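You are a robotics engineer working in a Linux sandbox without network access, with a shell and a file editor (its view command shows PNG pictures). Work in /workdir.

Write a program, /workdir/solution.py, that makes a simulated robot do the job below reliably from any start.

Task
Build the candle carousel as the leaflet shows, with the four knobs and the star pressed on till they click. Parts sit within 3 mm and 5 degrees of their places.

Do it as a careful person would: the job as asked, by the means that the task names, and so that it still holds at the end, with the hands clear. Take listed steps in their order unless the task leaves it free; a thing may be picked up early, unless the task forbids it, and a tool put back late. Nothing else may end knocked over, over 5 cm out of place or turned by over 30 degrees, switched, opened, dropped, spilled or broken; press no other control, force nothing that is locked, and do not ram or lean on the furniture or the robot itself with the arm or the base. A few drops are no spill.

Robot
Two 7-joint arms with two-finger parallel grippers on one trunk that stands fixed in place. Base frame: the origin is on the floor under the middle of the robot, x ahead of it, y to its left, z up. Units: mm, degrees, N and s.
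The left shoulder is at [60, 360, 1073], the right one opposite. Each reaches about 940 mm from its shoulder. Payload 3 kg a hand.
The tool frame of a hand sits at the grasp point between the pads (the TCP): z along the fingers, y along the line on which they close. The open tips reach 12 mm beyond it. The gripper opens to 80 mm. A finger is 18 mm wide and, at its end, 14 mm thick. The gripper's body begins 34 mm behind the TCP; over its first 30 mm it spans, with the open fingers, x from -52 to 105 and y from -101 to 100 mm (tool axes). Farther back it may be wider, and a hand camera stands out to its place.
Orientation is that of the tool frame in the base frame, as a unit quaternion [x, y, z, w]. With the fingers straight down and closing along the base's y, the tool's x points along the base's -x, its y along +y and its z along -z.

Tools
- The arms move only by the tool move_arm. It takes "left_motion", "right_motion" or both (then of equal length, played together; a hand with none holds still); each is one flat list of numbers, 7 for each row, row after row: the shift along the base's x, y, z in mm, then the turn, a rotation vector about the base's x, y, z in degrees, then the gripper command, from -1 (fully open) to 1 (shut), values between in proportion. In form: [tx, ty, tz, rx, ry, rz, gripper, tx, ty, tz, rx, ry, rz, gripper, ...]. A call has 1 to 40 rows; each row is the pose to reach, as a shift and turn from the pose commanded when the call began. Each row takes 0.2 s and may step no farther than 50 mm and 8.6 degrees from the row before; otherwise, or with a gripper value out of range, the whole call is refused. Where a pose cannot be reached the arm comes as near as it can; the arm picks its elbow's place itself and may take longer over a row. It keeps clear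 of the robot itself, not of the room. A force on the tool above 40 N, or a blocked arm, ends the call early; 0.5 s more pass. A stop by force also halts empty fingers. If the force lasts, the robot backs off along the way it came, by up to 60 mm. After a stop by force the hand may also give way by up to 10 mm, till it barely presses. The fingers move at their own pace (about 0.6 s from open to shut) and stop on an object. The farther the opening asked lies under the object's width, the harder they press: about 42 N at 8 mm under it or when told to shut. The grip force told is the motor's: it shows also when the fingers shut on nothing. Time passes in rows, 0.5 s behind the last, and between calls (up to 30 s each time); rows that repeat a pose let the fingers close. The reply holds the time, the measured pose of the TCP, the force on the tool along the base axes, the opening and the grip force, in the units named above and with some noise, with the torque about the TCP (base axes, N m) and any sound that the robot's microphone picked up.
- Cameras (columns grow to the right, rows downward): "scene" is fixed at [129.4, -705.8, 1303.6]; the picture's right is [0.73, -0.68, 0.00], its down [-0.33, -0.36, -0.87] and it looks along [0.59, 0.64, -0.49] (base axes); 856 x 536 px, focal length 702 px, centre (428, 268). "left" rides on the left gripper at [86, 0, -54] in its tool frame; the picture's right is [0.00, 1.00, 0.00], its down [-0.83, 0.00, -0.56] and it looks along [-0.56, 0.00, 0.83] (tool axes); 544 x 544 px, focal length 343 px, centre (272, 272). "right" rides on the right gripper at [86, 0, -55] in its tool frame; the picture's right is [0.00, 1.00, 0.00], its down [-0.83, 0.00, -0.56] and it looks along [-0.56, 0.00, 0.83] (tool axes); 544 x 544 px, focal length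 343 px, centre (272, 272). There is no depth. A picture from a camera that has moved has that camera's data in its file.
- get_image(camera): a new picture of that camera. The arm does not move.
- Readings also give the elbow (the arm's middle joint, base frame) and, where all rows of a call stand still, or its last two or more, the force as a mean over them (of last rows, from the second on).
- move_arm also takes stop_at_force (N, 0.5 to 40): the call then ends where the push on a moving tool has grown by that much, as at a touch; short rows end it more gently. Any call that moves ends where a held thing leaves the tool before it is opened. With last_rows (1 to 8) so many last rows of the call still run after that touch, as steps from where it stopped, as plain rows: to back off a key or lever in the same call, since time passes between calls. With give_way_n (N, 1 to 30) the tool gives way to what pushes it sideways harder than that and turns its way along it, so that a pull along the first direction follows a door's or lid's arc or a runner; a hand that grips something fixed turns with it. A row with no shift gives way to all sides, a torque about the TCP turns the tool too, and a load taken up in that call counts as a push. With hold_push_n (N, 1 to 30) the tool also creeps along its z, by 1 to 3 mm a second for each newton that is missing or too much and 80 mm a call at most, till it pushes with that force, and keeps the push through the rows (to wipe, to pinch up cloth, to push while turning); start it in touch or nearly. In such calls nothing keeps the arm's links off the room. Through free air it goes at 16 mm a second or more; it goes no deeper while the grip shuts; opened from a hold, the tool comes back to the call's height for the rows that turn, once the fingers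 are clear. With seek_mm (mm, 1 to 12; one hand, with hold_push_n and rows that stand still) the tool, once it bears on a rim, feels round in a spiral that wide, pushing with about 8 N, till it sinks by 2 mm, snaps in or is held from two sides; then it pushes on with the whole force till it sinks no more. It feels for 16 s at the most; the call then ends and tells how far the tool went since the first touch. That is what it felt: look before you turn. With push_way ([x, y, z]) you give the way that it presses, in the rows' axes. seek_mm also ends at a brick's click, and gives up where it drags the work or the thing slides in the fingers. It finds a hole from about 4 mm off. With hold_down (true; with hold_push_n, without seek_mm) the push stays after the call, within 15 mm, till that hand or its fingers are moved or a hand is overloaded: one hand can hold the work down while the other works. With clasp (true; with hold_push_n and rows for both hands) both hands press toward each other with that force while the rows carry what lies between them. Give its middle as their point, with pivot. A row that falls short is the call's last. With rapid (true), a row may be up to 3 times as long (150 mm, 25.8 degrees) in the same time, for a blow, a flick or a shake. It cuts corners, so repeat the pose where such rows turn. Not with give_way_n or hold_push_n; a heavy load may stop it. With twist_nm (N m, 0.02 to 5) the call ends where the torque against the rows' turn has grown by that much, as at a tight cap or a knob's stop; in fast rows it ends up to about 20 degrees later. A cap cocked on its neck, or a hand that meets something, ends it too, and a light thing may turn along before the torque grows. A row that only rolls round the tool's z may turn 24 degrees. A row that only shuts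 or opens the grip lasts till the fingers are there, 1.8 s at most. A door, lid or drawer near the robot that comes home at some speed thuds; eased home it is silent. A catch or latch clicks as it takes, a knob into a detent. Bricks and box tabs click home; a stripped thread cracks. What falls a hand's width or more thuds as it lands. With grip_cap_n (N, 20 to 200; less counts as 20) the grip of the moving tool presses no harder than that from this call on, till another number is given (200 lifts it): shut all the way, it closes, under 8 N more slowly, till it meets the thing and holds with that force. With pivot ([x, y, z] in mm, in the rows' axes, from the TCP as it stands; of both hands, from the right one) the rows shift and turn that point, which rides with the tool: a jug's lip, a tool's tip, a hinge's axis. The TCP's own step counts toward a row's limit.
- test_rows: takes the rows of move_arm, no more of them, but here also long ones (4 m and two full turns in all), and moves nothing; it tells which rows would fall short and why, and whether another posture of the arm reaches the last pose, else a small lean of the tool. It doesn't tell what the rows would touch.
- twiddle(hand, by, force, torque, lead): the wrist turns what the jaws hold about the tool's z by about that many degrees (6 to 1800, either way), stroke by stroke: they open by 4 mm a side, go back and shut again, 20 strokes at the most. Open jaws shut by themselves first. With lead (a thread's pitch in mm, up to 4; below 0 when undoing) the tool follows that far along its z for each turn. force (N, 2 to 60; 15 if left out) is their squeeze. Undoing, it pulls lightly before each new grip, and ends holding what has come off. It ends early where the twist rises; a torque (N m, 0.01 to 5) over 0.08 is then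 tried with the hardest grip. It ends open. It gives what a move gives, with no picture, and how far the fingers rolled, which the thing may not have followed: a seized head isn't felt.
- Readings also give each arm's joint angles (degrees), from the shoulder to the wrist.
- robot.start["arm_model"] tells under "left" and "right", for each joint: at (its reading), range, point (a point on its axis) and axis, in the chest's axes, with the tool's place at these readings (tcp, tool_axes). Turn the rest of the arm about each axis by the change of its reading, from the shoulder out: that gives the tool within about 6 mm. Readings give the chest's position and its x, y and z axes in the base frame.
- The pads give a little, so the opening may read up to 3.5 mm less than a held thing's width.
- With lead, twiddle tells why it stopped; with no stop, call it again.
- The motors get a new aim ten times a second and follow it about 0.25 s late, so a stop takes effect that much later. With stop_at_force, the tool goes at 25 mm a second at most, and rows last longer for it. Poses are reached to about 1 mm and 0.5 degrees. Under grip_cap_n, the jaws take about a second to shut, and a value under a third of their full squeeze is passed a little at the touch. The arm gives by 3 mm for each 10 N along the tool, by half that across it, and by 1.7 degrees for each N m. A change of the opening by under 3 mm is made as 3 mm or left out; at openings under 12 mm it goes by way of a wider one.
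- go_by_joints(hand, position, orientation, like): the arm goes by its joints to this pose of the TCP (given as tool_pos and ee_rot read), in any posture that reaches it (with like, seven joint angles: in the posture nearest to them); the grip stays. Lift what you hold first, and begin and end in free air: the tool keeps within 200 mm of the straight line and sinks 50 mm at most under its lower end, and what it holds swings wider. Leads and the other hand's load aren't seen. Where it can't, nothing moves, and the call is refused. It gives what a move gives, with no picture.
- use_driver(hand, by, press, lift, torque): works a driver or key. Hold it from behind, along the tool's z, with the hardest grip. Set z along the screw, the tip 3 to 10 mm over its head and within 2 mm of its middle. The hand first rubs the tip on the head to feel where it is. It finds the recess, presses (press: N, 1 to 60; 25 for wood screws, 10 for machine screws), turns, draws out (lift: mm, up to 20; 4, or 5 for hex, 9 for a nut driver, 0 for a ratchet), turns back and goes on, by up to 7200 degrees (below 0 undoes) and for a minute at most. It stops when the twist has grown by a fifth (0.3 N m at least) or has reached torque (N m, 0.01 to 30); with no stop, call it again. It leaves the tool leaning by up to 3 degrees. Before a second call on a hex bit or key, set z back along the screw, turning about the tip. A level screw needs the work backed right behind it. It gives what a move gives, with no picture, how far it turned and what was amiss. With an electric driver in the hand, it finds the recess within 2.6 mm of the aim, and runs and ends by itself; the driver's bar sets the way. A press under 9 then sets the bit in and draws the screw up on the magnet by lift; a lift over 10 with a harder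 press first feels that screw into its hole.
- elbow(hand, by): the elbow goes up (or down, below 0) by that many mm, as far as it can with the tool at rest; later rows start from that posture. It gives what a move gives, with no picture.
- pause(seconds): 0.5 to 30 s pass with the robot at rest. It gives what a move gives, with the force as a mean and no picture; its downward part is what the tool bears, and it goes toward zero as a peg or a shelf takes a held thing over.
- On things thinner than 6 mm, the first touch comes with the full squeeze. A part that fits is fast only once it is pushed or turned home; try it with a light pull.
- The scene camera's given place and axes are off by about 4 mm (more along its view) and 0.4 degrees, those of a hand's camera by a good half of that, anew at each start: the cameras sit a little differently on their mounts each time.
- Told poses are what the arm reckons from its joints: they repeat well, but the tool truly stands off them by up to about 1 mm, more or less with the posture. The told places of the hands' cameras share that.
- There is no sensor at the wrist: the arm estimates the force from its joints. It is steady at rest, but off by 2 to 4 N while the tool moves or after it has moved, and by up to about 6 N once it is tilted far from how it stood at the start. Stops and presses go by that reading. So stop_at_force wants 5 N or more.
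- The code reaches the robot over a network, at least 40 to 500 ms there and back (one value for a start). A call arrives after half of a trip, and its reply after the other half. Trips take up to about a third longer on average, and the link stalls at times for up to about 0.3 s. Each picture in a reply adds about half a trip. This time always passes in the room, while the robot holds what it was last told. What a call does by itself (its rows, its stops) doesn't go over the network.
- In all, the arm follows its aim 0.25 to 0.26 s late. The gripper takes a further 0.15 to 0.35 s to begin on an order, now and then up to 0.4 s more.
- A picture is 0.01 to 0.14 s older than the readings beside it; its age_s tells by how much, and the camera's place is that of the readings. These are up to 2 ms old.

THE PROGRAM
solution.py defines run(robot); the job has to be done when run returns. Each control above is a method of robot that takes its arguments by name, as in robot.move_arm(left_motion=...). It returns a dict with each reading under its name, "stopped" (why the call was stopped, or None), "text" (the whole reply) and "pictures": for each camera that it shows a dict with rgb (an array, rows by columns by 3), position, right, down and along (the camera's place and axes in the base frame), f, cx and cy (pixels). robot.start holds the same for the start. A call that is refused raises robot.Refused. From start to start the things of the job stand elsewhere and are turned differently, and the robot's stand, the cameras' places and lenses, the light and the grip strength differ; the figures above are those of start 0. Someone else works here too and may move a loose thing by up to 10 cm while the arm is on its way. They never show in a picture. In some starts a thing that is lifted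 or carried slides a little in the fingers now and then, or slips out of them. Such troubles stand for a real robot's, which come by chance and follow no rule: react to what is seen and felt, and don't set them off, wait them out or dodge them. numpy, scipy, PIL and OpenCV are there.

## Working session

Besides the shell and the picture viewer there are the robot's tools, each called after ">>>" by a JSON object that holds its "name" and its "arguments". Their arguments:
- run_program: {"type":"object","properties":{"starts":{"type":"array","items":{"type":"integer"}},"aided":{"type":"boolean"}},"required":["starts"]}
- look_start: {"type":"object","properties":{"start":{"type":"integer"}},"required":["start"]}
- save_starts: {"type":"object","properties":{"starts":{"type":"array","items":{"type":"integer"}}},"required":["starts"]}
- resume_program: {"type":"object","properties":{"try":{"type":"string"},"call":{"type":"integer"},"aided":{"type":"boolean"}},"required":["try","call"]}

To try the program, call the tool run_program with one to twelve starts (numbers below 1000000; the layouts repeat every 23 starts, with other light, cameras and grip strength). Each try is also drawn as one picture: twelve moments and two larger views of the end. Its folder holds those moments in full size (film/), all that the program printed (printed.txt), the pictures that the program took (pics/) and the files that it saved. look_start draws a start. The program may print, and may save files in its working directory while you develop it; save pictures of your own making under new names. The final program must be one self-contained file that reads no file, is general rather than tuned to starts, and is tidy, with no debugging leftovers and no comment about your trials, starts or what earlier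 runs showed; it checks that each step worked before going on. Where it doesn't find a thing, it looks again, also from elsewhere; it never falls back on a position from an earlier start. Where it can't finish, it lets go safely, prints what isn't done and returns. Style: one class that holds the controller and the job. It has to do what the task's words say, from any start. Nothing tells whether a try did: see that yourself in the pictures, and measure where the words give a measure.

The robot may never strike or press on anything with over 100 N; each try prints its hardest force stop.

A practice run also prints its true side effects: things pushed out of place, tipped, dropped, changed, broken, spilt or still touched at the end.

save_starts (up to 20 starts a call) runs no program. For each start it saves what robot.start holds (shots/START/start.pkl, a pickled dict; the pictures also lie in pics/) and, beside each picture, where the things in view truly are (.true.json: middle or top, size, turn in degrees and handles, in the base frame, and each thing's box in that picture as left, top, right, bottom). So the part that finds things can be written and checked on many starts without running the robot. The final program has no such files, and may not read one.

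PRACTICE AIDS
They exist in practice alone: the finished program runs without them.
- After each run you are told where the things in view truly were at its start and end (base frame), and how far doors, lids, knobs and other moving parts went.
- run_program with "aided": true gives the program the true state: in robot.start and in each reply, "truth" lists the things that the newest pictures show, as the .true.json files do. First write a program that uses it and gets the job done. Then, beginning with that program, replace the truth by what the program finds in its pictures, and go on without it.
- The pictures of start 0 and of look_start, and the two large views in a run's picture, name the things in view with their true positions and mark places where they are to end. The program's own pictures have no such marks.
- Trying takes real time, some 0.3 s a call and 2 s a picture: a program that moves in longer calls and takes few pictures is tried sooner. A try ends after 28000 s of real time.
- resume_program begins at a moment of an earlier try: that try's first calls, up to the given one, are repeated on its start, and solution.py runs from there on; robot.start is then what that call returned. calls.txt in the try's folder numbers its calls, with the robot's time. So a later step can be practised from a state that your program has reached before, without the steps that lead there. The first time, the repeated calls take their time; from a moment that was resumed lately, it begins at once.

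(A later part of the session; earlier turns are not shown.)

View /workdir/runs/060_start157/film.png

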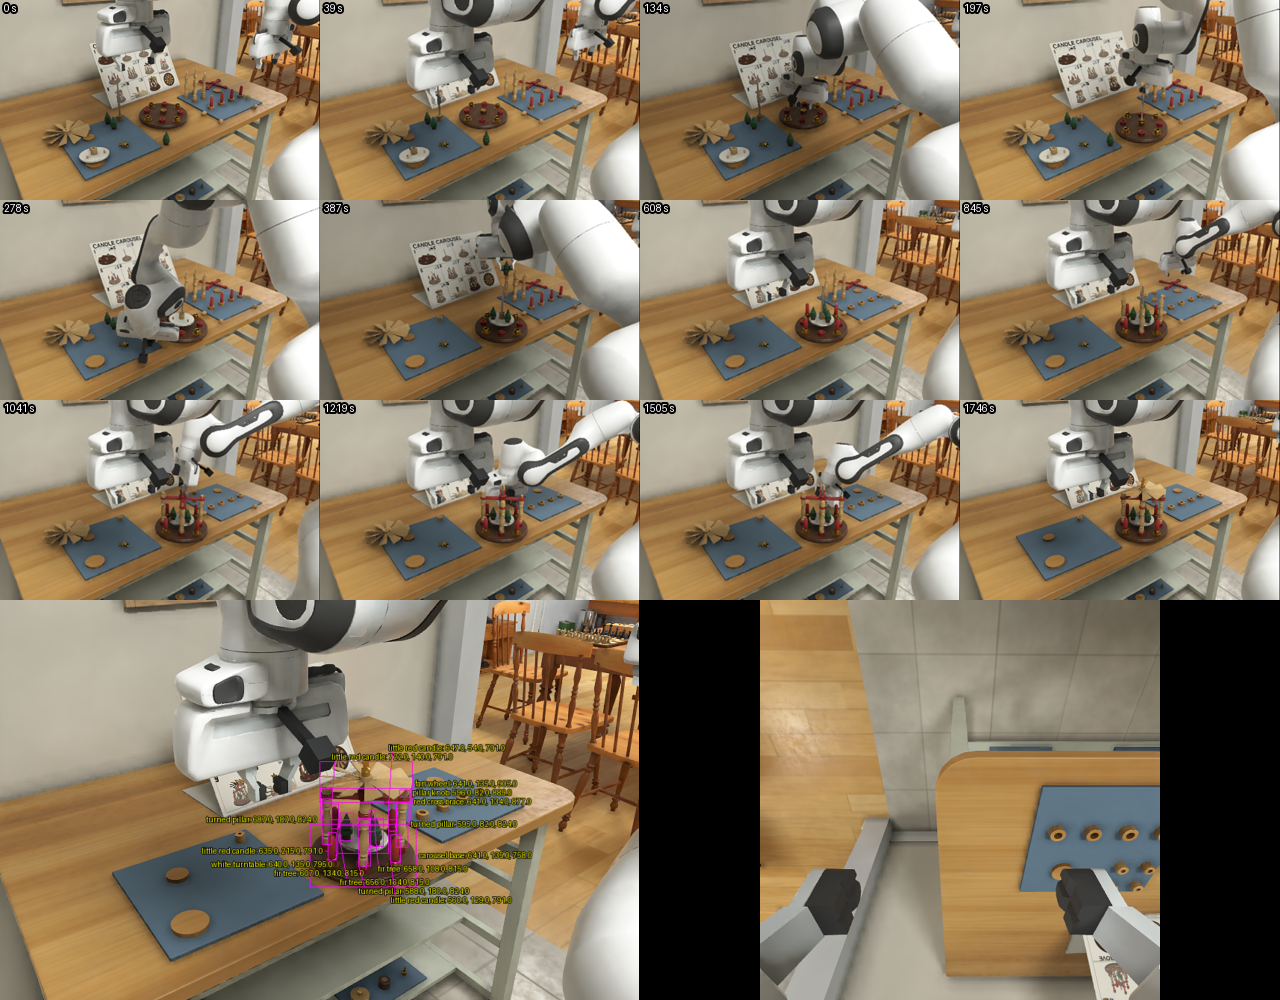

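```bash
cd /workdir; sed -n 1120,1225p runs/060_start157/log.txt | grep -v "stock " | cut -c1-230
```

```text
  #437 1090s r n26 d(0.0 0.0 -30.0){'stop_at_force': 15.9} -> [587.0, 179.8, 893.3] F[2.2, -1.0, 2.9] w17.7 j[42, 50, 12, 70, -33, 64, -73] stopped in row 12 (right hand): the force on the tool changed by as much as was asked; the
  > let_go right  [1651]
  #438 1091s r n3 d(0.0 0.0 0.0) -> [586.2, 179.1, 893.5] F[1.8, -1.5, 2.8] w34.7 j[42, 50, 12, 71, -34, 64, -73]  
  < let_go (586.8 180.2 876.2 | t0.5 az-134 yaw138.9)
  #439 1093s r n5 d(0.0 0.0 45.0) -> [586.5, 178.2, 938.2] F[1.4, -1.1, 0.5] w34.7 j[42, 47, 13, 70, -32, 68, -75]  
    view 132 (586.5 178.3 938.0 | t159.6 az-40 yaw-41.1)
  > follow_base .  [1656]
     fit follow_base 0.51/2192 (640.0 134.4 737.4 | t0.0 az-18 yaw-85.7) d[ 0.3 -0.2 -2.6]
  < follow_base True
  > check_seat knob(586.4 180.5 877.0 | t0.0 az0 yaw138.9) .  [1657]
   > stands_at knob(586.4 180.5 877.0 | t0.0 az0 yaw138.9) .  [1657]
     fit stands_at 0.67/165 (587.9 178.9 878.7 | t0.8 az-14 yaw138.9) d[ 1.5 -1.6 -2.3]
   < stands_at 1.689649583694404
  < check_seat True
STATE call 440
> advance knob  [1657]
 > inspect knob(666.5 -22.1 750.6 | t88.9 az88 yaw178.1)  [1657]
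  > look_at [666.7 -11.6 750.8]  [1657]
  #441 1098s r n15 d(80.2 -189.8 -122.4) -> [666.4, -11.6, 816.1] F[0.7, -0.6, 2.2] w80.0 j[17, 46, 15, 90, -15, 46, -82]  
    view 133 (666.5 -11.6 815.9 | t179.7 az-57 yaw-59.7)
  #443 1102s r n15 d(-6.4 -11.7 -1.7) -> [660.3, -23.0, 814.5] F[1.4, -1.4, 2.4] w80.0 j[20, 41, 9, 102, 2, 27, -35]  
    view 134 (660.3 -23.3 814.4 | t167.9 az60 yaw-119.9)
   = knob(666.7 -22.1 749.5 | t90.0 az90 yaw179.8)
 > plan_for knob(666.7 -22.1 749.5 | t90.0 az90 yaw179.8) None  [1666]
 < plan_for move[7.5 arm1 seatNone open35 pick(666.7 -11.1 754.9 | t170.0 az88 yaw-90.1) put(616.0 -119.4 762.9 | t170.0 az90 yaw-90.0)]
 > pick knob(666.7 -22.1 749.5 | t90.0 az90 yaw179.8) move[7.5 arm1 seatNone open35 pick(666.7 -11.1 754.9 | t170.0 az88 yaw-90.1) put(616.0 -119.4 762.9 | t170.0 az90 yaw-90.0)]  [1673]
  #445 1112s r n10 d(6.4 11.9 -32.9) -> [667.0, -10.6, 780.9] F[1.9, 0.1, 1.6] w34.7 j[15, 49, 16, 93, -5, 34, -61]  
    view 135 (666.8 -10.9 781.1 | t170.0 az89 yaw-90.1)
!! pick: RuntimeError('the knob has been moved')
     fit pick 0.04/414 (666.6 -25.1 749.5 | t90.0 az90 yaw179.8) d[-0.2 -3.  -0. ]
!! advance: RuntimeError('the knob has been moved')
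> free_hands   [1679]
  #447 1118s r n24 d(-217.0 -439.4 269.1) -> [450.1, -450.4, 1050.1] F[0.6, 0.3, -0.2] w34.7 j[-10, -24, -3, 147, -2, 58, -12]  
  #448 1121s l n10 d(120.3 40.9 -60.6) -> [569.6, 490.5, 990.1] F[-3.3, -0.6, -0.7] w80.0 j[-31, 2, 17, 129, -1, 49, -14]  
  #450 1124s l n11 d(150.4 -0.5 -0.1) -> [720.4, 489.7, 990.1] F[-1.6, -0.1, -2.4] w80.0 j[-26, 27, 17, 94, -9, 60, -20]  
  #452 1127s l n12 d(-0.4 -199.7 -0.1) -> [719.5, 290.1, 990.0] F[-1.3, 0.9, -2.3] w80.0 j[-12, 25, 21, 98, -10, 59, 12]  
  #454 1130s l n10 d(-149.5 -0.1 0.0) -> [570.6, 290.3, 989.7] F[0.4, -0.6, -3.2] w80.0 j[-15, 0, 22, 131, -1, 49, 8]  
  #456 1133s l n12 d(-0.6 -200.3 0.3) -> [570.1, 90.0, 990.1] F[-0.8, -0.4, -3.7] w80.0 j[-1, 11, 30, 118, -7, 52, 43]  
  #458 1136s l n10 d(149.9 0.0 -0.1) -> [720.0, 89.7, 990.1] F[-1.3, 0.6, -1.9] w80.0 j[2, 37, 27, 81, -17, 66, 31]  
  #460 1141s l n21 d(-270.0 360.3 59.9) -> [450.0, 449.9, 1049.6] F[-0.5, -0.5, -1.3] w80.0 j[-26, -25, 13, 147, 6, 58, -18]  
  #461 1144s r n10 d(120.2 20.3 -60.2) -> [570.1, -429.9, 990.4] F[-0.1, 0.6, 0.5] w79.7 j[-7, 0, -1, 131, 0, 48, -8]  
  #463 1147s r n10 d(149.9 -0.1 -0.4) -> [719.9, -429.6, 989.8] F[1.8, -3.1, 0.4] w79.7 j[-7, 24, 1, 97, -1, 59, -20]  
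  #465 1150s r n12 d(0.1 199.6 0.2) -> [720.2, -230.4, 989.8] F[1.4, -1.1, 1.0] w79.7 j[8, 26, 4, 95, -2, 59, 12]  
  #467 1154s r n11 d(-150.2 0.4 0.2) -> [569.7, -230.2, 990.1] F[2.5, -2.6, 1.3] w79.7 j[9, 2, 5, 129, 0, 49, 14]  
  #469 1157s r n12 d(0.3 200.2 -0.1) -> [569.9, -29.7, 990.0] F[0.5, -1.3, 1.4] w79.7 j[21, 15, 13, 111, -4, 54, 46]  
  #471 1160s r n11 d(150.1 -0.3 0.0) -> [719.9, -30.6, 989.7] F[1.3, -1.6, 1.5] w79.7 j[19, 40, 11, 73, -7, 68, 30]  
STATE call 472
> advance knob  [1732]
 > inspect knob(769.0 15.8 750.9 | t87.4 az165 yaw-104.8)  [1732]
  > look_at [758.9  18.4 751.3]  [1732]
  #473 1178s r n22 d(-269.9 -419.4 60.3) -> [450.5, -449.7, 1050.0] F[1.6, -0.5, 2.2] w79.7 j[-6, -25, -7, 147, -3, 57, -10]  
  #474 1185s l n28 d(308.9 -431.4 -233.4) -> [758.3, 18.8, 816.0] F[-1.8, 1.0, -0.8] w80.0 j[14, 64, 21, 59, -22, 60, 35]  
    view 148 (758.5 18.8 816.0 | t179.7 az1 yaw-180.0)
  #476 1189s l n19 d(0.6 -0.4 0.3) -> [759.3, 18.1, 816.9] F[-1.2, -1.3, -2.1] w80.0 j[8, 67, 33, 57, -34, 64, -51]  
    view 149 (759.1 17.9 816.8 | t179.8 az83 yaw90.1)
   = knob(769.2 15.7 749.5 | t90.0 az164 yaw-106.3)
 > plan_for knob(769.2 15.7 749.5 | t90.0 az164 yaw-106.3) None  [1760]
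 < plan_for move[10.2 arm1 seat3 open35 pick(758.6 18.7 758.6 | t170.0 az-13 yaw-16.4) put(595.1 71.8 887.9 | t100.0 az94 yaw-85.8)]
 > pick knob(769.2 15.7 749.5 | t90.0 az164 yaw-106.3) move[10.2 arm1 seat3 open35 pick(758.6 18.7 758.6 | t170.0 az-13 yaw-16.4) put(595.1 71.8 887.9 | t100.0 az94 yaw-85.8)]  [1769]
  #478 1210s l n28 d(-309.3 431.9 233.1) -> [449.9, 450.4, 1049.6] F[-0.2, -1.1, -1.7] w80.0 j[-41, -27, 26, 147, 14, 58, -24]  
  #479 1212s l n1 d(0.0 0.0 0.0){'hand': 'left', 'position': [450.0, 450.0, 1050.0], 'orientation': [0, 1, 0, 0], 'like': [0, -25, 0, 147, 0, 58, 0]} -> [449.4, 449.7, 1050.0] F[-1.3, -0.6, -2.2] w80.0 j[-5, -25, -8, 147, -4, 57, 
  #480 1216s r n16 d(179.9 273.2 -147.1) -> [629.9, -176.2, 903.2] F[1.2, -0.9, -0.2] w34.7 j[13, 20, 5, 120, -8, 35, -72]  
  #481 1219s r n13 d(128.7 194.9 -124.6) -> [758.4, 18.5, 778.6] F[1.1, -3.3, 3.2] w34.7 j[21, 66, 14, 60, -25, 49, -122]  
    view 150 (758.2 17.9 778.5 | t169.9 az-13 yaw-16.6)
  #483 1222s r n12 d(0.0 -0.5 -24.0){'stop_at_force': 6} -> [758.7, 18.2, 754.3] F[1.5, 0.0, 1.3] w34.7 j[22, 69, 13, 58, -26, 48, -122]  
  #484 1224s r n3 d(0.0 0.0 0.0) -> [758.7, 18.3, 754.3] F[1.5, 0.0, 1.3] w18.0 j[22, 69, 13, 58, -26, 48, -122]  
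     fit pick 0.45/359 (769.6 14.8 749.4 | t89.6 az164 yaw-106.1) d[ 0.3 -0.9 -0.1]
  #485 1226s r n6 d(0.0 0.0 22.0) -> [758.8, 18.1, 776.4] F[0.1, -0.4, 0.1] w18.0 j[21, 66, 14, 60, -25, 49, -122]  
 > seat_part right move[10.2 arm1 seat3 open35 pick(758.6 18.7 758.6 | t170.0 az-13 yaw-16.4) put(595.1 71.8 887.9 | t100.0 az94 yaw-85.8)]  [1796]
  > insert right move[10.2 arm1 seat3 open35 pick(758.6 18.7 758.6 | t170.0 az-13 yaw-16.4) put(595.1 71.8 887.9 | t100.0 az94 yaw-85.8)]  [1796]
  #486 1231s r n22 d(-148.4 52.5 150.5) -> [610.4, 71.2, 927.3] F[2.3, -0.5, 3.4] w18.0 j[-28, 67, 70, 109, 35, 21, -123]  
  #487 1232s r n5 d(-15.6 4.9 -0.4) -> [595.2, 75.6, 926.6] F[0.9, -0.7, 3.4] w18.0 j[-31, 74, 73, 111, 39, 22, -124]  
  #488 1234s r n1 d(0.0 0.0 0.0){'hand': 'right', 'by': 300} -> [594.9, 75.2, 926.9] F[-1.0, 0.0, 5.3] w18.0 j[5, 38, 24, 107, 92, 58, -143]  {'right hand out of reach, approached as far as the arm can': 'row 1'}
  #489 1235s r n1 d(-0.1 0.9 -0.0){'stop_at_force': 7.0} -> [594.5, 76.0, 926.9] F[-0.2, 0.0, 4.6] w18.0 j[5, 38, 25, 107, 92, 58, -143]  
    view 151 (594.6 75.2 926.3 | t100.3 az94 yaw-84.9)
   > measure_held right .  [1811]
     fit measure_held 0.18/339 (594.2 81.8 916.4 | t4.2 az-91 yaw-175.8) d[-0.  -0.2 -0.2]
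   < measure_held False
!! insert: RuntimeError('the knob has turned in the hand')
!! seat_part: RuntimeError('the knob has turned in the hand')
!! advance: RuntimeError('the knob has turned in the hand')
> free_hands   [1812]
 > set_down right (769.2 15.7 749.5 | t90.0 az164 yaw-106.3)  [1812]
  #491 1241s r n22 d(148.5 -51.8 -120.2) -> [742.9, 24.0, 806.5] F[0.2, -1.6, 2.1] w18.0 j[36, 58, -10, 71, 13, 42, -134]  
```

```bash
cd /workdir; sed -n 1225,1470p runs/060_start157/log.txt | grep -v "stock [a-jl-z]" | grep -v "#[0-9]* [0-9]*s [lr] n[0-9]* d([^)]*) ->" | cut -c1-250
```

```text
    view 152 (758.4 18.8 784.0 | t170.2 az-12 yaw-16.6)
  > measure_held right .  [1822]
     fit measure_held 0.51/359 (768.6 16.0 778.0 | t85.9 az164 yaw-106.3) d[ 0.9 -0.2  1. ]
  < measure_held True
  #494 1247s r n14 d(0.5 -0.7 -30.1){'stop_at_force': 6.0} -> [759.3, 18.8, 754.5] F[1.4, -2.5, 0.9] w18.0 j[39, 69, -16, 60, 8, 44, -135]  
  > let_go right  [1828]
  < let_go (769.5 15.9 749.1 | t90.4 az164 yaw-106.2)
> take_stock   [1838]
  #499 1259s r n1 d(0.0 0.0 0.0){'hand': 'right', 'position': [450.0, -450.0, 1050.0], 'orientation': [0, 1, 0, 0], 'like': [0, -25, 0, 147, 0, 58, 0]} -> [450.1, -449.9, 1049.6] F[1.4, -0.7, 2.5] w35.0 j[-5, -25, -8, 147, -4, 57, -10]  
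 > check_seat knob(594.3 81.0 877.0 | t0.0 az48 yaw-85.8)  [1884]
  > look_at [594.3  80.9 887.5]  [1884]
  > stands_at knob(594.3 81.0 877.0 | t0.0 az48 yaw-85.8) .  [1899]
     fit stands_at 0.11/213 (593.2 76.7 873.5 | t0.1 az75 yaw-85.8) d[-1.1 -4.3 -3.6]
 < check_seat False
   stock knob(686.8 188.0 876.9 | t0.0 az48 yaw-25.7) seat 1
   stock knob(694.1 88.3 877.0 | t0.0 az48 yaw64.3) seat 0
   stock knob(587.1 180.7 877.0 | t0.0 az48 yaw138.8) seat 2
   stock knob(769.5 15.9 749.1 | t90.4 az164 yaw-106.2) seat None
STATE call 529
> advance knob  [1900]
 > inspect knob(769.5 15.9 749.1 | t90.4 az164 yaw-106.2)  [1900]
  > look_at [759.5  18.8 749. ]  [1900]
    view 167 (759.1 18.6 813.8 | t179.8 az-73 yaw-179.9)
    view 168 (759.0 18.6 813.3 | t179.7 az6 yaw89.9)
   = knob(770.2 16.0 749.5 | t90.0 az164 yaw-106.2)
 > plan_for knob(770.2 16.0 749.5 | t90.0 az164 yaw-106.2) None  [1912]
 < plan_for move[12.6 arm1 seat3 open35 pick(759.6 19.0 754.9 | t170.0 az-14 yaw-16.3) put(594.7 75.7 888.0 | t100.0 az94 yaw-86.0)]
 > pick knob(770.2 16.0 749.5 | t90.0 az164 yaw-106.2) move[12.6 arm1 seat3 open35 pick(759.6 19.0 754.9 | t170.0 az-14 yaw-16.3) put(594.7 75.7 888.0 | t100.0 az94 yaw-86.0)]  [1919]
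    view 169 (758.9 18.0 775.7 | t170.0 az-14 yaw-16.4)
  #538 1356s r n12 d(0.4 0.3 -24.8){'stop_at_force': 6} -> [760.0, 19.0, 753.4] F[1.1, -2.1, 4.5] w34.7 j[23, 70, 10, 57, -22, 48, -124]  
     fit pick 0.47/367 (770.6 15.3 749.4 | t89.4 az164 yaw-106.1) d[ 0.5 -0.7 -0.1]
 > seat_part right move[12.6 arm1 seat3 open35 pick(759.6 19.0 754.9 | t170.0 az-14 yaw-16.3) put(594.7 75.7 888.0 | t100.0 az94 yaw-86.0)]  [1947]
  > insert right move[12.6 arm1 seat3 open35 pick(759.6 19.0 754.9 | t170.0 az-14 yaw-16.3) put(594.7 75.7 888.0 | t100.0 az94 yaw-86.0)]  [1947]
  #543 1369s r n1 d(0.0 0.0 0.0){'hand': 'right', 'by': 300} -> [594.1, 77.2, 927.2] F[1.4, -0.2, 3.0] w17.7 j[7, 38, 22, 106, 93, 59, -144]  {'right hand out of reach, approached as far as the arm can': 'row 1'}
  #544 1369s r n1 d(0.5 -0.1 -0.2){'stop_at_force': 7.0} -> [594.8, 77.0, 926.5] F[1.6, 0.2, 3.5] w17.7 j[7, 38, 22, 106, 92, 59, -143]  
    view 170 (595.0 76.5 926.2 | t100.3 az95 yaw-85.6)
   > measure_held right .  [1964]
     fit measure_held 0.16/281 (594.2 87.9 914.7 | t36.7 az-85 yaw-175.5) d[-0.1  3.5  2. ]
   < measure_held False
!! insert: RuntimeError('the knob has turned in the hand')
!! seat_part: RuntimeError('the knob has turned in the hand')
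!! advance: RuntimeError('the knob has turned in the hand')
> free_hands   [1964]
 > set_down right (770.2 16.0 749.5 | t90.0 az164 yaw-106.2)  [1964]
    view 171 (759.4 19.1 783.1 | t170.0 az-13 yaw-15.9)
  > measure_held right .  [1978]
     fit measure_held 0.54/340 (769.2 16.5 777.9 | t85.6 az164 yaw-106.0) d[ 1.7 -0.5  2.8]
  < measure_held True
  #549 1381s r n13 d(0.8 -0.4 -29.8){'stop_at_force': 6.0} -> [760.8, 18.7, 754.1] F[2.1, 0.3, 1.3] w17.7 j[39, 69, -15, 60, 8, 44, -134]  
  > let_go right  [1984]
  < let_go (770.4 16.0 749.3 | t89.9 az164 yaw-106.3)
> take_stock   [1987]
  #554 1393s r n1 d(0.0 0.0 0.0){'hand': 'right', 'position': [450.0, -450.0, 1050.0], 'orientation': [0, 1, 0, 0], 'like': [0, -25, 0, 147, 0, 58, 0]} -> [450.1, -450.0, 1050.3] F[2.4, -0.7, 1.9] w34.7 j[-5, -25, -7, 147, -4, 57, -10]  
 > check_seat knob(594.5 80.6 876.9 | t0.1 az39 yaw-85.8)  [2038]
  > look_at [594.5  80.5 887.3]  [2038]
  > stands_at knob(594.5 80.6 876.9 | t0.1 az39 yaw-85.8) .  [2050]
     fit stands_at 0.10/324 (589.8 77.2 878.3 | t0.3 az-24 yaw-85.8) d[-4.7 -3.3  1.4]
 < check_seat False
 > check_seat knob(594.5 80.6 876.9 | t0.1 az39 yaw-85.8)  [2050]
  > look_at [594.5  80.5 887.3]  [2050]
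  > stands_at knob(594.5 80.6 876.9 | t0.1 az39 yaw-85.8) .  [2058]
     fit stands_at 0.05/227 (597.9 75.9 876.5 | t0.2 az87 yaw-85.8) d[ 3.4 -4.7 -0.3]
 < check_seat False
   stock knob(686.8 187.7 876.7 | t0.1 az39 yaw-25.6) seat 1
   stock knob(694.2 88.0 876.8 | t0.1 az39 yaw64.4) seat 0
   stock knob(587.1 180.3 876.8 | t0.1 az39 yaw138.9) seat 2
   stock knob(770.4 16.0 749.3 | t89.9 az164 yaw-106.3) seat None
STATE call 588
> advance knob  [2058]
 > inspect knob(770.4 16.0 749.3 | t89.9 az164 yaw-106.3)  [2058]
  > look_at [760.4  18.9 749.3]  [2058]
    view 188 (759.6 19.0 814.0 | t179.8 az15 yaw89.9)
    view 189 (760.5 18.6 814.0 | t179.9 az-34 yaw180.0)
   = knob(771.0 16.4 749.5 | t90.0 az162 yaw-107.7)
 > plan_for knob(771.0 16.4 749.5 | t90.0 az162 yaw-107.7) None  [2072]
 < plan_for move[14.1 arm1 seatNone open37 pick(759.9 16.0 755.7 | t164.2 az72 yaw-107.7) put(620.5 -52.5 764.7 | t165.0 az-90 yaw-90.0)]
 > pick knob(771.0 16.4 749.5 | t90.0 az162 yaw-107.7) move[14.1 arm1 seatNone open37 pick(759.9 16.0 755.7 | t164.2 az72 yaw-107.7) put(620.5 -52.5 764.7 | t165.0 az-90 yaw-90.0)]  [2082]
  #594 1494s l n1 d(0.0 0.0 0.0){'hand': 'left', 'position': [450.0, 450.0, 1050.0], 'orientation': [0, 1, 0, 0], 'like': [0, -25, 0, 147, 0, 58, 0]} -> [449.6, 450.4, 1049.9] F[-0.9, -0.9, 0.2] w80.0 j[-5, -25, -8, 147, -4, 57, -10]  
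    view 190 (759.6 15.3 804.4 | t164.3 az73 yaw-107.8)
  #597 1505s r n18 d(0.5 0.2 -52.9){'stop_at_force': 6} -> [761.5, 16.0, 754.3] F[1.4, -1.1, 2.1] w37.5 j[21, 67, 9, 63, 6, 40, -52] stopped in row 18 (right hand): the force on the tool changed by as much as was asked; the commanded pose now lies on
     fit pick 0.31/205 (770.6 14.1 749.5 | t90.0 az162 yaw-107.6) d[-0.4 -2.3 -0. ]
 > set_down right (631.0 -52.5 757.5 | t90.0 az180 yaw-90.0)  [2115]
    view 191 (619.9 -53.6 792.6 | t165.0 az-89 yaw-90.1)
  > measure_held right .  [2122]
     fit measure_held 0.73/172 (629.9 -52.4 786.1 | t87.5 az-175 yaw-85.8) d[-0.5 -0.7 -0.8]
  < measure_held True
  #602 1516s r n14 d(0.2 0.4 -30.3){'stop_at_force': 6.0} -> [621.2, -52.9, 762.7] F[0.5, -1.3, 2.1] w20.5 j[34, 46, -4, 98, -15, 45, -42]  
  > let_go right  [2129]
  < let_go (631.5 -52.5 756.6 | t89.9 az180 yaw-90.0)
STATE call 604
> advance knob  [2133]
 > inspect knob(631.5 -52.5 756.6 | t89.9 az180 yaw-90.0)  [2133]
  > look_at [621.  -52.6 756.6]  [2133]
    view 192 (620.1 -52.3 821.6 | t179.6 az-80 yaw-164.9)
    view 193 (621.5 -52.4 821.3 | t179.9 az-75 yaw-90.3)
   = knob(631.0 -66.7 757.6 | t90.0 az178 yaw-92.0)
 > plan_for knob(631.0 -66.7 757.6 | t90.0 az178 yaw-92.0) None  [2142]
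 < plan_for move[4.5 arm0 seat3 open35 pick(620.0 -66.3 764.7 | t150.0 az-3 yaw178.1) put(588.6 76.6 887.9 | t120.1 az34 yaw34.2)]
 > pick knob(631.0 -66.7 757.6 | t90.0 az178 yaw-92.0) move[4.5 arm0 seat3 open35 pick(620.0 -66.3 764.7 | t150.0 az-3 yaw178.1) put(588.6 76.6 887.9 | t120.1 az34 yaw34.2)]  [2143]
    view 194 (619.6 -66.5 784.6 | t150.1 az-2 yaw178.2)
  #612 1546s l n12 d(0.0 0.6 -24.0){'stop_at_force': 6} -> [620.4, -66.2, 763.2] F[-2.5, -2.1, -3.6] w34.7 j[39, 49, -4, 98, -60, 16, 91] stopped in row 12 (left hand): the force on the tool passed its limit at 40 N (the readings are from after the s
     fit pick 0.47/205 (629.7 -66.3 757.4 | t89.8 az178 yaw-92.1) d[-1.3  0.4 -0.1]
 > seat_part left move[4.5 arm0 seat3 open35 pick(620.0 -66.3 764.7 | t150.0 az-3 yaw178.1) put(588.6 76.6 887.9 | t120.1 az34 yaw34.2)]  [2161]
  > insert left move[4.5 arm0 seat3 open35 pick(620.0 -66.3 764.7 | t150.0 az-3 yaw178.1) put(588.6 76.6 887.9 | t120.1 az34 yaw34.2)]  [2161]
  #617 1558s l n1 d(-0.7 -0.1 1.0){'stop_at_force': 7.0} -> [589.9, 76.7, 927.1] F[-0.6, -1.5, -6.3] w17.7 j[41, 21, -2, 122, -81, 57, -44]  
    view 195 (589.3 76.6 926.5 | t120.3 az34 yaw34.4)
   > measure_held left .  [2175]
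     fit measure_held 0.65/169 (595.5 80.8 916.4 | t9.2 az-146 yaw124.2) d[-0.3 -0.1 -0.4]
   < measure_held True
   > measure_seat knob 3 .  [2175]
    > follow_base .  [2175]
     fit follow_base 0.46/996 (638.7 132.9 739.7 | t0.0 az122 yaw-86.7) d[ 0.1 -0.2 -0.3]
    < follow_base True
     fit measure_seat 0.70/1256 (639.8 134.0 868.7 | t0.3 az-5 yaw139.1) d[ 1.2  1.2 -0.3]
   < measure_seat (593.7 80.5 876.9 | t0.3 az-5 yaw-85.8)
  #619 1560s l n5 d(-0.9 0.4 -21.8){'stop_at_force': 7.0} -> [588.9, 77.3, 905.6] F[-1.1, -1.6, -1.9] w17.7 j[42, 23, -2, 121, -83, 57, -42]  
  #620 1564s l n19 d(0.1 -0.2 -22.3){'stop_at_force': 7.0} -> [589.7, 77.6, 891.1] F[1.2, -2.5, -0.7] w17.7 j[42, 25, -2, 121, -83, 56, -41] stopped in row 16 (left hand): the force on the tool changed by as much as was asked; the commanded pose now 
   > push left  [2193]
  > let_go left  [2193]
  < let_go (594.4 80.9 880.7 | t0.5 az4 yaw124.2)
    view 196 (588.2 77.5 935.2 | t120.4 az35 yaw34.2)
  > follow_base .  [2200]
     fit follow_base 0.50/1060 (638.8 133.1 739.2 | t0.0 az72 yaw-85.3) d[ 0.1 -0.  -0.8]
  < follow_base True
  > check_seat knob(593.1 79.2 877.0 | t0.0 az-161 yaw125.5) .  [2200]
   > stands_at knob(593.1 79.2 877.0 | t0.0 az-161 yaw125.5) .  [2200]
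     fit stands_at 0.77/154 (594.4 81.0 883.9 | t0.1 az36 yaw125.5) d[ 1.3  1.9 -1.1]
   < stands_at 6.927697746065178
   > look_at [593.1  79.2 887.5]  [2201]
    view 197 (592.7 79.1 952.4 | t179.8 az-103 yaw164.8)
    view 198 (593.2 79.4 952.0 | t179.8 az149 yaw90.0)
   > stands_at knob(593.1 79.2 877.0 | t0.0 az-161 yaw125.5) .  [2212]
     fit stands_at 0.58/330 (595.1 81.8 878.1 | t1.1 az34 yaw125.5) d[ 1.9  2.7 -6.9]
   < stands_at 1.071326261243371
   > press_on_top knob(593.1 79.2 877.0 | t0.0 az-161 yaw125.5) 1.071326261243371  [2212]
```

```bash
cd /workdir; cat sv.py; python sv.py 060_start157 151 170 194 195 152 192; sed -n 1418,1432p runs/060_start157/log.txt | cut -c1-420
```

```text
"""sv.py RUN i j k ... : montage of views with the model overlaid"""
from ana import *
D=load(sys.argv[1]); raw='-r' in sys.argv
ims=[(mk(D.raw[int(i)]).rgb if raw else overlay(D.raw[int(i)])) for i in sys.argv[2:] if i!='-r']
mont(ims,'v/m.png',3 if len(ims)!=4 else 2,scale=0.8 if len(ims)>2 else 1)
  #607 1527s r n16 d(0.9 -0.2 -0.3) -> [621.8, -52.2, 821.3] F[1.7, -0.2, 1.5] w79.7 j[23, 36, 6, 106, -6, 38, -57]  
    view 193 (621.5 -52.4 821.3 | t179.9 az-75 yaw-90.3)
   = knob(631.0 -66.7 757.6 | t90.0 az178 yaw-92.0)
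 > plan_for knob(631.0 -66.7 757.6 | t90.0 az178 yaw-92.0) None  [2142]
 < plan_for move[4.5 arm0 seat3 open35 pick(620.0 -66.3 764.7 | t150.0 az-3 yaw178.1) put(588.6 76.6 887.9 | t120.1 az34 yaw34.2)]
 > pick knob(631.0 -66.7 757.6 | t90.0 az178 yaw-92.0) move[4.5 arm0 seat3 open35 pick(620.0 -66.3 764.7 | t150.0 az-3 yaw178.1) put(588.6 76.6 887.9 | t120.1 az34 yaw34.2)]  [2143]
  #609 1536s r n22 d(-171.8 -397.8 228.7) -> [449.2, -450.2, 1050.3] F[1.5, -1.0, 1.1] w79.7 j[1, -25, -13, 147, -6, 58, -8]  
  #610 1543s l n29 d(170.3 -516.3 -265.4) -> [620.0, -66.5, 784.7] F[1.0, -0.3, -3.7] w34.7 j[38, 46, -3, 100, -59, 17, 90]  
    view 194 (619.6 -66.5 784.6 | t150.1 az-2 yaw178.2)
  #612 1546s l n12 d(0.0 0.6 -24.0){'stop_at_force': 6} -> [620.4, -66.2, 763.2] F[-2.5, -2.1, -3.6] w34.7 j[39, 49, -4, 98, -60, 16, 91] stopped in row 12 (left hand): the force on the tool passed its limit at 40 N (the readings are from after the stop); the commanded pose is now the measured one 
  #613 1548s l n3 d(0.0 0.0 0.0) -> [620.5, -66.2, 763.2] F[-2.2, -2.2, -4.1] w17.7 j[39, 49, -4, 98, -60, 16, 91]  
     fit pick 0.47/205 (629.7 -66.3 757.4 | t89.8 az178 yaw-92.1) d[-1.3  0.4 -0.1]
  #614 1549s l n6 d(0.0 0.0 22.0) -> [620.6, -66.2, 785.7] F[0.0, -0.7, -4.3] w17.7 j[39, 46, -3, 100, -58, 17, 89]  
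 > seat_part left move[4.5 arm0 seat3 open35 pick(620.0 -66.3 764.7 | t150.0 az-3 yaw178.1) put(588.6 76.6 887.9 | t120.1 az34 yaw34.2)]  [2161]
  > insert left move[4.5 arm0 seat3 open35 pick(620.0 -66.3 764.7 | t150.0 az-3 yaw178.1) put(588.6 76.6 887.9 | t120.1 az34 yaw34.2)]  [2161]
```

View /workdir/v/m.png

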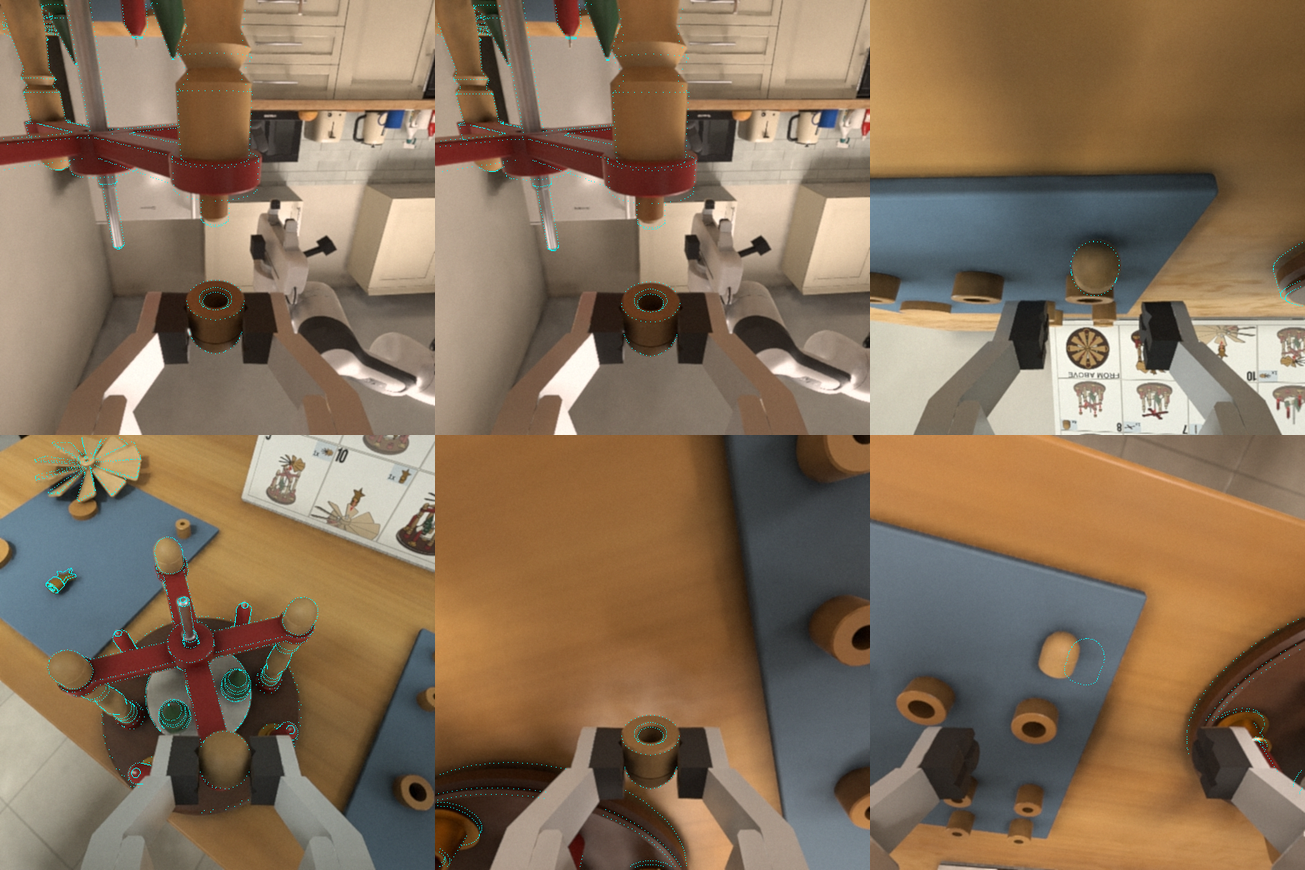

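```bash
cd /workdir; cat src/a_head.py src/d_vision.py
```

```text
"""Builds the candle carousel in the order of its leaflet.

Parts are found by colour in the hand cameras' pictures and measured by fitting their outlines.
Grasps and ways are chosen for clearance against a model of everything on the table.
Lengths are in mm, angles in degrees, and a pose is a 4 x 4 matrix.
"""
from copy import copy
from functools import lru_cache
from itertools import product
from types import SimpleNamespace as Record

import cv2
import numpy as np
from scipy import ndimage
from scipy.spatial.transform import Rotation

UP = np.array([0.0, 0.0, 1.0])


# ---------------------------------------------------------------- poses

def pose(place=(0, 0, 0), turn=(0, 0, 0)):
    """A pose from a place and a rotation vector (or rotation matrix)."""
    out = np.eye(4)
    out[:3, 3] = place
    out[:3, :3] = turn if np.ndim(turn) == 2 else cv2.Rodrigues(np.radians(np.array(turn, float)))[0]
    return out


def inverse(a):
    return np.linalg.inv(a)


def apply(a, points):
    return np.asarray(points, float) @ a[:3, :3].T + a[:3, 3]


def shifted(a, by):
    return pose(a[:3, 3] + by, a[:3, :3])


def turn_of(matrix):
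    return Rotation.from_matrix(matrix[:3, :3]).as_rotvec(degrees=True)


def unit(v):
    return v / np.maximum(np.linalg.norm(v, axis=-1, keepdims=True), 1e-9)


def length(v):
    return float(np.linalg.norm(v))


def angle(a, b):
    return float(np.degrees(np.arccos(np.clip(unit(a) @ unit(b), -1, 1))))


def heading(v):
    return float(np.degrees(np.arctan2(v[1], v[0])))


def toward(azimuth):
    return np.array([np.cos(np.radians(azimuth)), np.sin(np.radians(azimuth)), 0.0])


def wrap(degrees):
    return (degrees + 180) % 360 - 180


def swing(a, b):
    """The shortest rotation (as a vector) that takes direction a to b."""
    axis = np.cross(a, b)
    return unit(axis if length(axis) > 1e-6 else np.cross(a, [0.6, 0.8, 0.0])) * angle(a, b)


def set_upright(a):
    return pose(a[:3, 3], swing(a[:3, 2], UP)) @ pose(turn=a[:3, :3])


def standing(place, yaw=0.0):
    return pose(place, (0, 0, yaw))


# ---------------------------------------------------------------- pictures

def project(view, points):
    local = apply(view.into, points)
    return view.centre + view.f * local[..., :2] / np.maximum(local[..., 2:], 1.0)


def sample(image, pixels):
    grid = pixels.reshape(-1, 2).astype(np.float32)
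    padded = np.pad(grid, ((0, -len(grid) % 512), (0, 0))).reshape(-1, 512, 2)
    values = cv2.remap(image, padded, None, cv2.INTER_LINEAR, borderMode=cv2.BORDER_REPLICATE)
    return values.reshape((-1,) + image.shape[2:])[:len(grid)].reshape(pixels.shape[:-1] + image.shape[2:])


def in_frame(view, pixels, margin=3):
    return ((pixels > margin) & (pixels < np.array(view.rgb.shape[1::-1]) - 1 - margin)).all(-1)


def tones(rgb):
    """Saturation, hue and brightness, on a scale that the exposure does not change."""
    red, green, blue = cv2.split(np.log(cv2.GaussianBlur(rgb.astype(np.float32), (0, 0), 1.0) + 6))
    return red - blue, 2 * green - red - blue, (red + green + blue) / 3


def colour_balance(views):
    """A camera's colour cast and gain, from the table and the mats in its views."""
    ground = np.mgrid[600:880:4, -480:540:4, TABLE:TABLE + 1].reshape(3, -1).T
    seen = np.zeros((0, 2), np.float32)
    for view in views:
        pixels = project(view, ground)
        pixels = pixels[sample(view.free, pixels) * in_frame(view, pixels) > 0]
        seen = np.vstack([seen, sample(cv2.merge(tones(view.rgb)[:2]), pixels)])
    table, mat = (np.median(seen[abs(seen[:, 0] - np.percentile(seen[:, 0], p)) < 0.1], axis=0) for p in (80, 8))
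    for _ in range(4):
        table, mat = (np.median(seen[np.abs(seen - middle).max(1) < 0.15], axis=0) for middle in (table, mat))
    return Record(table=table, gain=1.05 / np.clip(table[0] - mat[0], 0.8, 1.35))


def add_colours(view, balance):
    """Gives the view a map for each colour: how well each pixel matches it, from 0 to 1."""
    saturation, hue, brightness = tones(view.rgb)
    seen = (0.73 + (saturation - float(balance.table[0])) * float(balance.gain),
            0.25 + (hue - float(balance.table[1])) * float(balance.gain), brightness)
    view.colours = np.array([1 / (1 + sum(((s - m) / w) ** 2 for s, m, w in zip(seen, *tone)) ** 2)
                             for tone in TONES.values()], np.float32)


def told_pose(picture):
    left, _, right = np.linalg.svd(np.column_stack([picture["right"], picture["down"], picture["along"]]))
    return pose(picture["position"], left @ right)


def make_view(picture, camera, tool, opening):
    """A hand camera's picture with the poses of camera and tool."""
    red, green, blue = cv2.split(np.log(cv2.GaussianBlur(picture["rgb"].astype(np.float32), (0, 0), 0.7) + 25))
    view = Record(rgb=picture["rgb"], pose=camera, into=inverse(camera), tool=tool, f=picture["f"], colours=None,
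                  centre=np.array([picture["cx"], picture["cy"]]) - 0.5, free=np.ones(red.shape, np.float32),
                  contrast=cv2.merge([(red + green + blue) / 3, 1.6 * (red - green), 1.6 * (green - blue)]),
                  blockers=[(fingers(round(opening)), tool)])
    for finger in view.blockers[0][0].pieces:
        corners = np.round(project(view, apply(tool, finger.skin))).astype(np.int32)
        cv2.fillConvexPoly(view.free, cv2.convexHull(corners), 0)
    return view


def visible_edges(shape, where, view, others=(), most=260):
    """The shape's edge samples that the view should show: index, and whether each is on the outline."""
    eye = apply(inverse(where), view.pose[:3, 3])
    sight = eye - shape.point
    front_a, front_b = (shape.side_a * sight).sum(1) > 0, (shape.side_b * sight).sum(1) > 0
    outline = front_a != front_b
    index = np.flatnonzero(outline | (front_a & front_b & shape.sharp))
    index = index[in_frame(view, project(view, apply(where, shape.point[index])))]
    share = max(len(index) / (2 * most), 1)
    index = index[(np.arange(len(index)) * 0.618034 % 1) * share < 1]
    if shape.pieces:
        index = index[~hidden(shape, shape.point[index], eye, -0.3)]
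    for other, place in list(others) + view.blockers:
        into = inverse(place)
        index = index[~hidden(other, apply(into @ where, shape.point[index]), apply(into, view.pose[:3, 3]), 0.3)]
    return Record(index=index, outline=outline[index], share=share)


def match_edges(shape, where, view, edges, reach, pivot):
    """Looks across each edge sample for the picture's edge: its offset in pixels, the trust in it, the
    offset's change with a shift and turn of the shape, and the length of edge (pixels) that the sample stands for."""
    index, turn = edges.index, where[:3, :3]
    points = apply(where, shape.point[index])
    sight = points - view.pose[:3, 3]
    outward = (shape.side_a[index] + shape.side_b[index]) @ turn.T
    tangent = shape.tangent[index] @ turn.T
    across = np.cross(tangent, sight)
    across *= np.where((across * outward).sum(1) < 0, -1, 1)[:, None]
    across = np.where(shape.sharp[index, None], across, np.cross(sight, np.cross(outward, sight)))
    across = across @ view.pose[:3, :3]
    across /= np.maximum(np.hypot(across[:, 0], across[:, 1]), 1e-9)[:, None]
    normal, depth = across[:, :2], sight @ view.pose[:3, 2]
    pull = across @ view.pose[:3, :3].T * (view.f / depth)[:, None]
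    slope = np.column_stack([pull, np.radians(np.cross(points - pivot, pull))])

    steps = np.arange(-np.ceil(2.2 * reach) - 1.5, np.ceil(2.2 * reach) + 1.6, 0.5 if reach < 3 else 1.0)
    spots = project(view, points)[:, None] + steps[:, None] * normal[:, None]
    side = normal[:, None, ::-1] * [0.7, -0.7]
    seen = sample(view.contrast, spots + side) + sample(view.contrast, spots - side)
    strength = np.linalg.norm(seen[:, 2:] - seen[:, :-2], axis=2) / (4 * (steps[1] - steps[0]))
    before, here, after = strength[:, :-2], strength[:, 1:-1], strength[:, 2:]
    offset = steps[2:-2] + (steps[1] - steps[0]) * np.clip(
        0.5 * (before - after) / np.minimum(before - 2 * here + after, -1e-6), -0.5, 0.5)
    weight = ((here >= before) & (here > after)) * here ** 2 / (here ** 2 + 0.045 ** 2)
    if view.colours is not None:
        inner = np.clip(np.round(spots[:, 2:-2] - 2 * normal[:, None]).astype(int), 0,
                        np.array(view.rgb.shape[1::-1]) - 1)
        weight *= 0.15 + 0.85 * view.colours[shape.colour[index, None], inner[..., 1], inner[..., 0]]
    weight *= np.exp(-0.5 * (offset / reach) ** 2)
    keen = weight ** 2 * np.sqrt(here)
    offset = (keen * offset).sum(1) / (keen.sum(1) + 1e-12)
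    extent = shape.span[index] * view.f / depth * np.linalg.norm(np.cross(tangent, unit(sight)), axis=1)
    return offset, weight.max(1), slope, extent * edges.share * np.where(edges.outline, 1.0, 0.6)


def fit(shape, start, views, slack, others=(), reaches=(5, 3, 1.8, 1.0), pivot=None, axes=None, prior=None):
    """Fits the shape's edges to the views. slack: how far it may shift along and turn about the given axes.
    Gives the pose, how much of its edges should be seen, the share of that which was found, and a score."""
    prior = start if prior is None else prior
    pivot = shape.middle if pivot is None else np.array(pivot, float)
    frame = np.kron(np.eye(2), np.eye(3) if axes is None else axes)
    stiff = np.zeros((7, 7))
    stiff[:6, :6], stiff[6, 6] = frame @ np.diag(1 / np.square(np.array(slack, float))) @ frame.T, 1 / 0.25 ** 2
    where, bleed, found, total = start, 0.0, 0.0, 0.0
    for stage, reach in enumerate(reaches):
        if stage != len(reaches) - 1 or not stage:
            edges = [visible_edges(shape, where, view, others) for view in views]
        for _ in range(3):
            centre = apply(where, pivot)
            away = np.r_[centre - apply(prior, pivot), turn_of(where[:3, :3] @ prior[:3, :3].T), bleed]
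            normal, pull, found, total = stiff.copy(), -stiff @ away, 0.0, 0.0
            for view, seen in zip(views, edges):
                if len(seen.index):
                    offset, trust, slope, extent = match_edges(shape, where, view, seen, reach, centre)
                    slope = np.column_stack([slope, seen.outline])
                    weight = trust * extent / (8 * (0.2 + 0.25 * reach) ** 2)
                    normal += slope.T @ (slope * weight[:, None])
                    pull += slope.T @ (weight * (offset - bleed * seen.outline))
                    found, total = found + trust @ extent, total + extent.sum()
            step = np.linalg.solve(normal, pull)
            where = pose(centre + step[:3], step[3:6]) @ pose(-centre) @ where
            bleed += step[6]
    return Record(pose=where, share=found / max(total, 30.0), score=found - 0.3 * total, seen=total)


def camera_mount(pictures):
    """Where a hand's camera truly sits in the tool frame, from how it sees the open finger pads."""
    views, pads = [make_view(picture, CAMERA, np.eye(4), 80) for picture in pictures], pad_edges(80)
    shifts = np.mgrid[-8:8.1:0.8, -8:8.1:0.8, -8:8.1:0.8].reshape(3, -1).T
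    outward, score = 0.6 * unit(pads.side_a + pads.side_b)[::4], 0
    for view in views:
        view.blockers = []
        outside, inside = (sample(view.contrast[..., 0], project(view, pads.point[::4] + shifts[:, None] + side))
                           for side in (outward, -outward))
        score += np.clip(outside - inside, -0.2, 0.4).sum(1)
    result = fit(pads, pose(shifts[score.argmax()]), views, (3, 3, 3, 0.15, 0.15, 0.15), reaches=(3, 1.5, 1.0),
                 pivot=CAMERA[:3, 3], prior=np.eye(4))
    return pose(turn=(0, -0.25, 0)) @ inverse(result.pose) @ CAMERA
```

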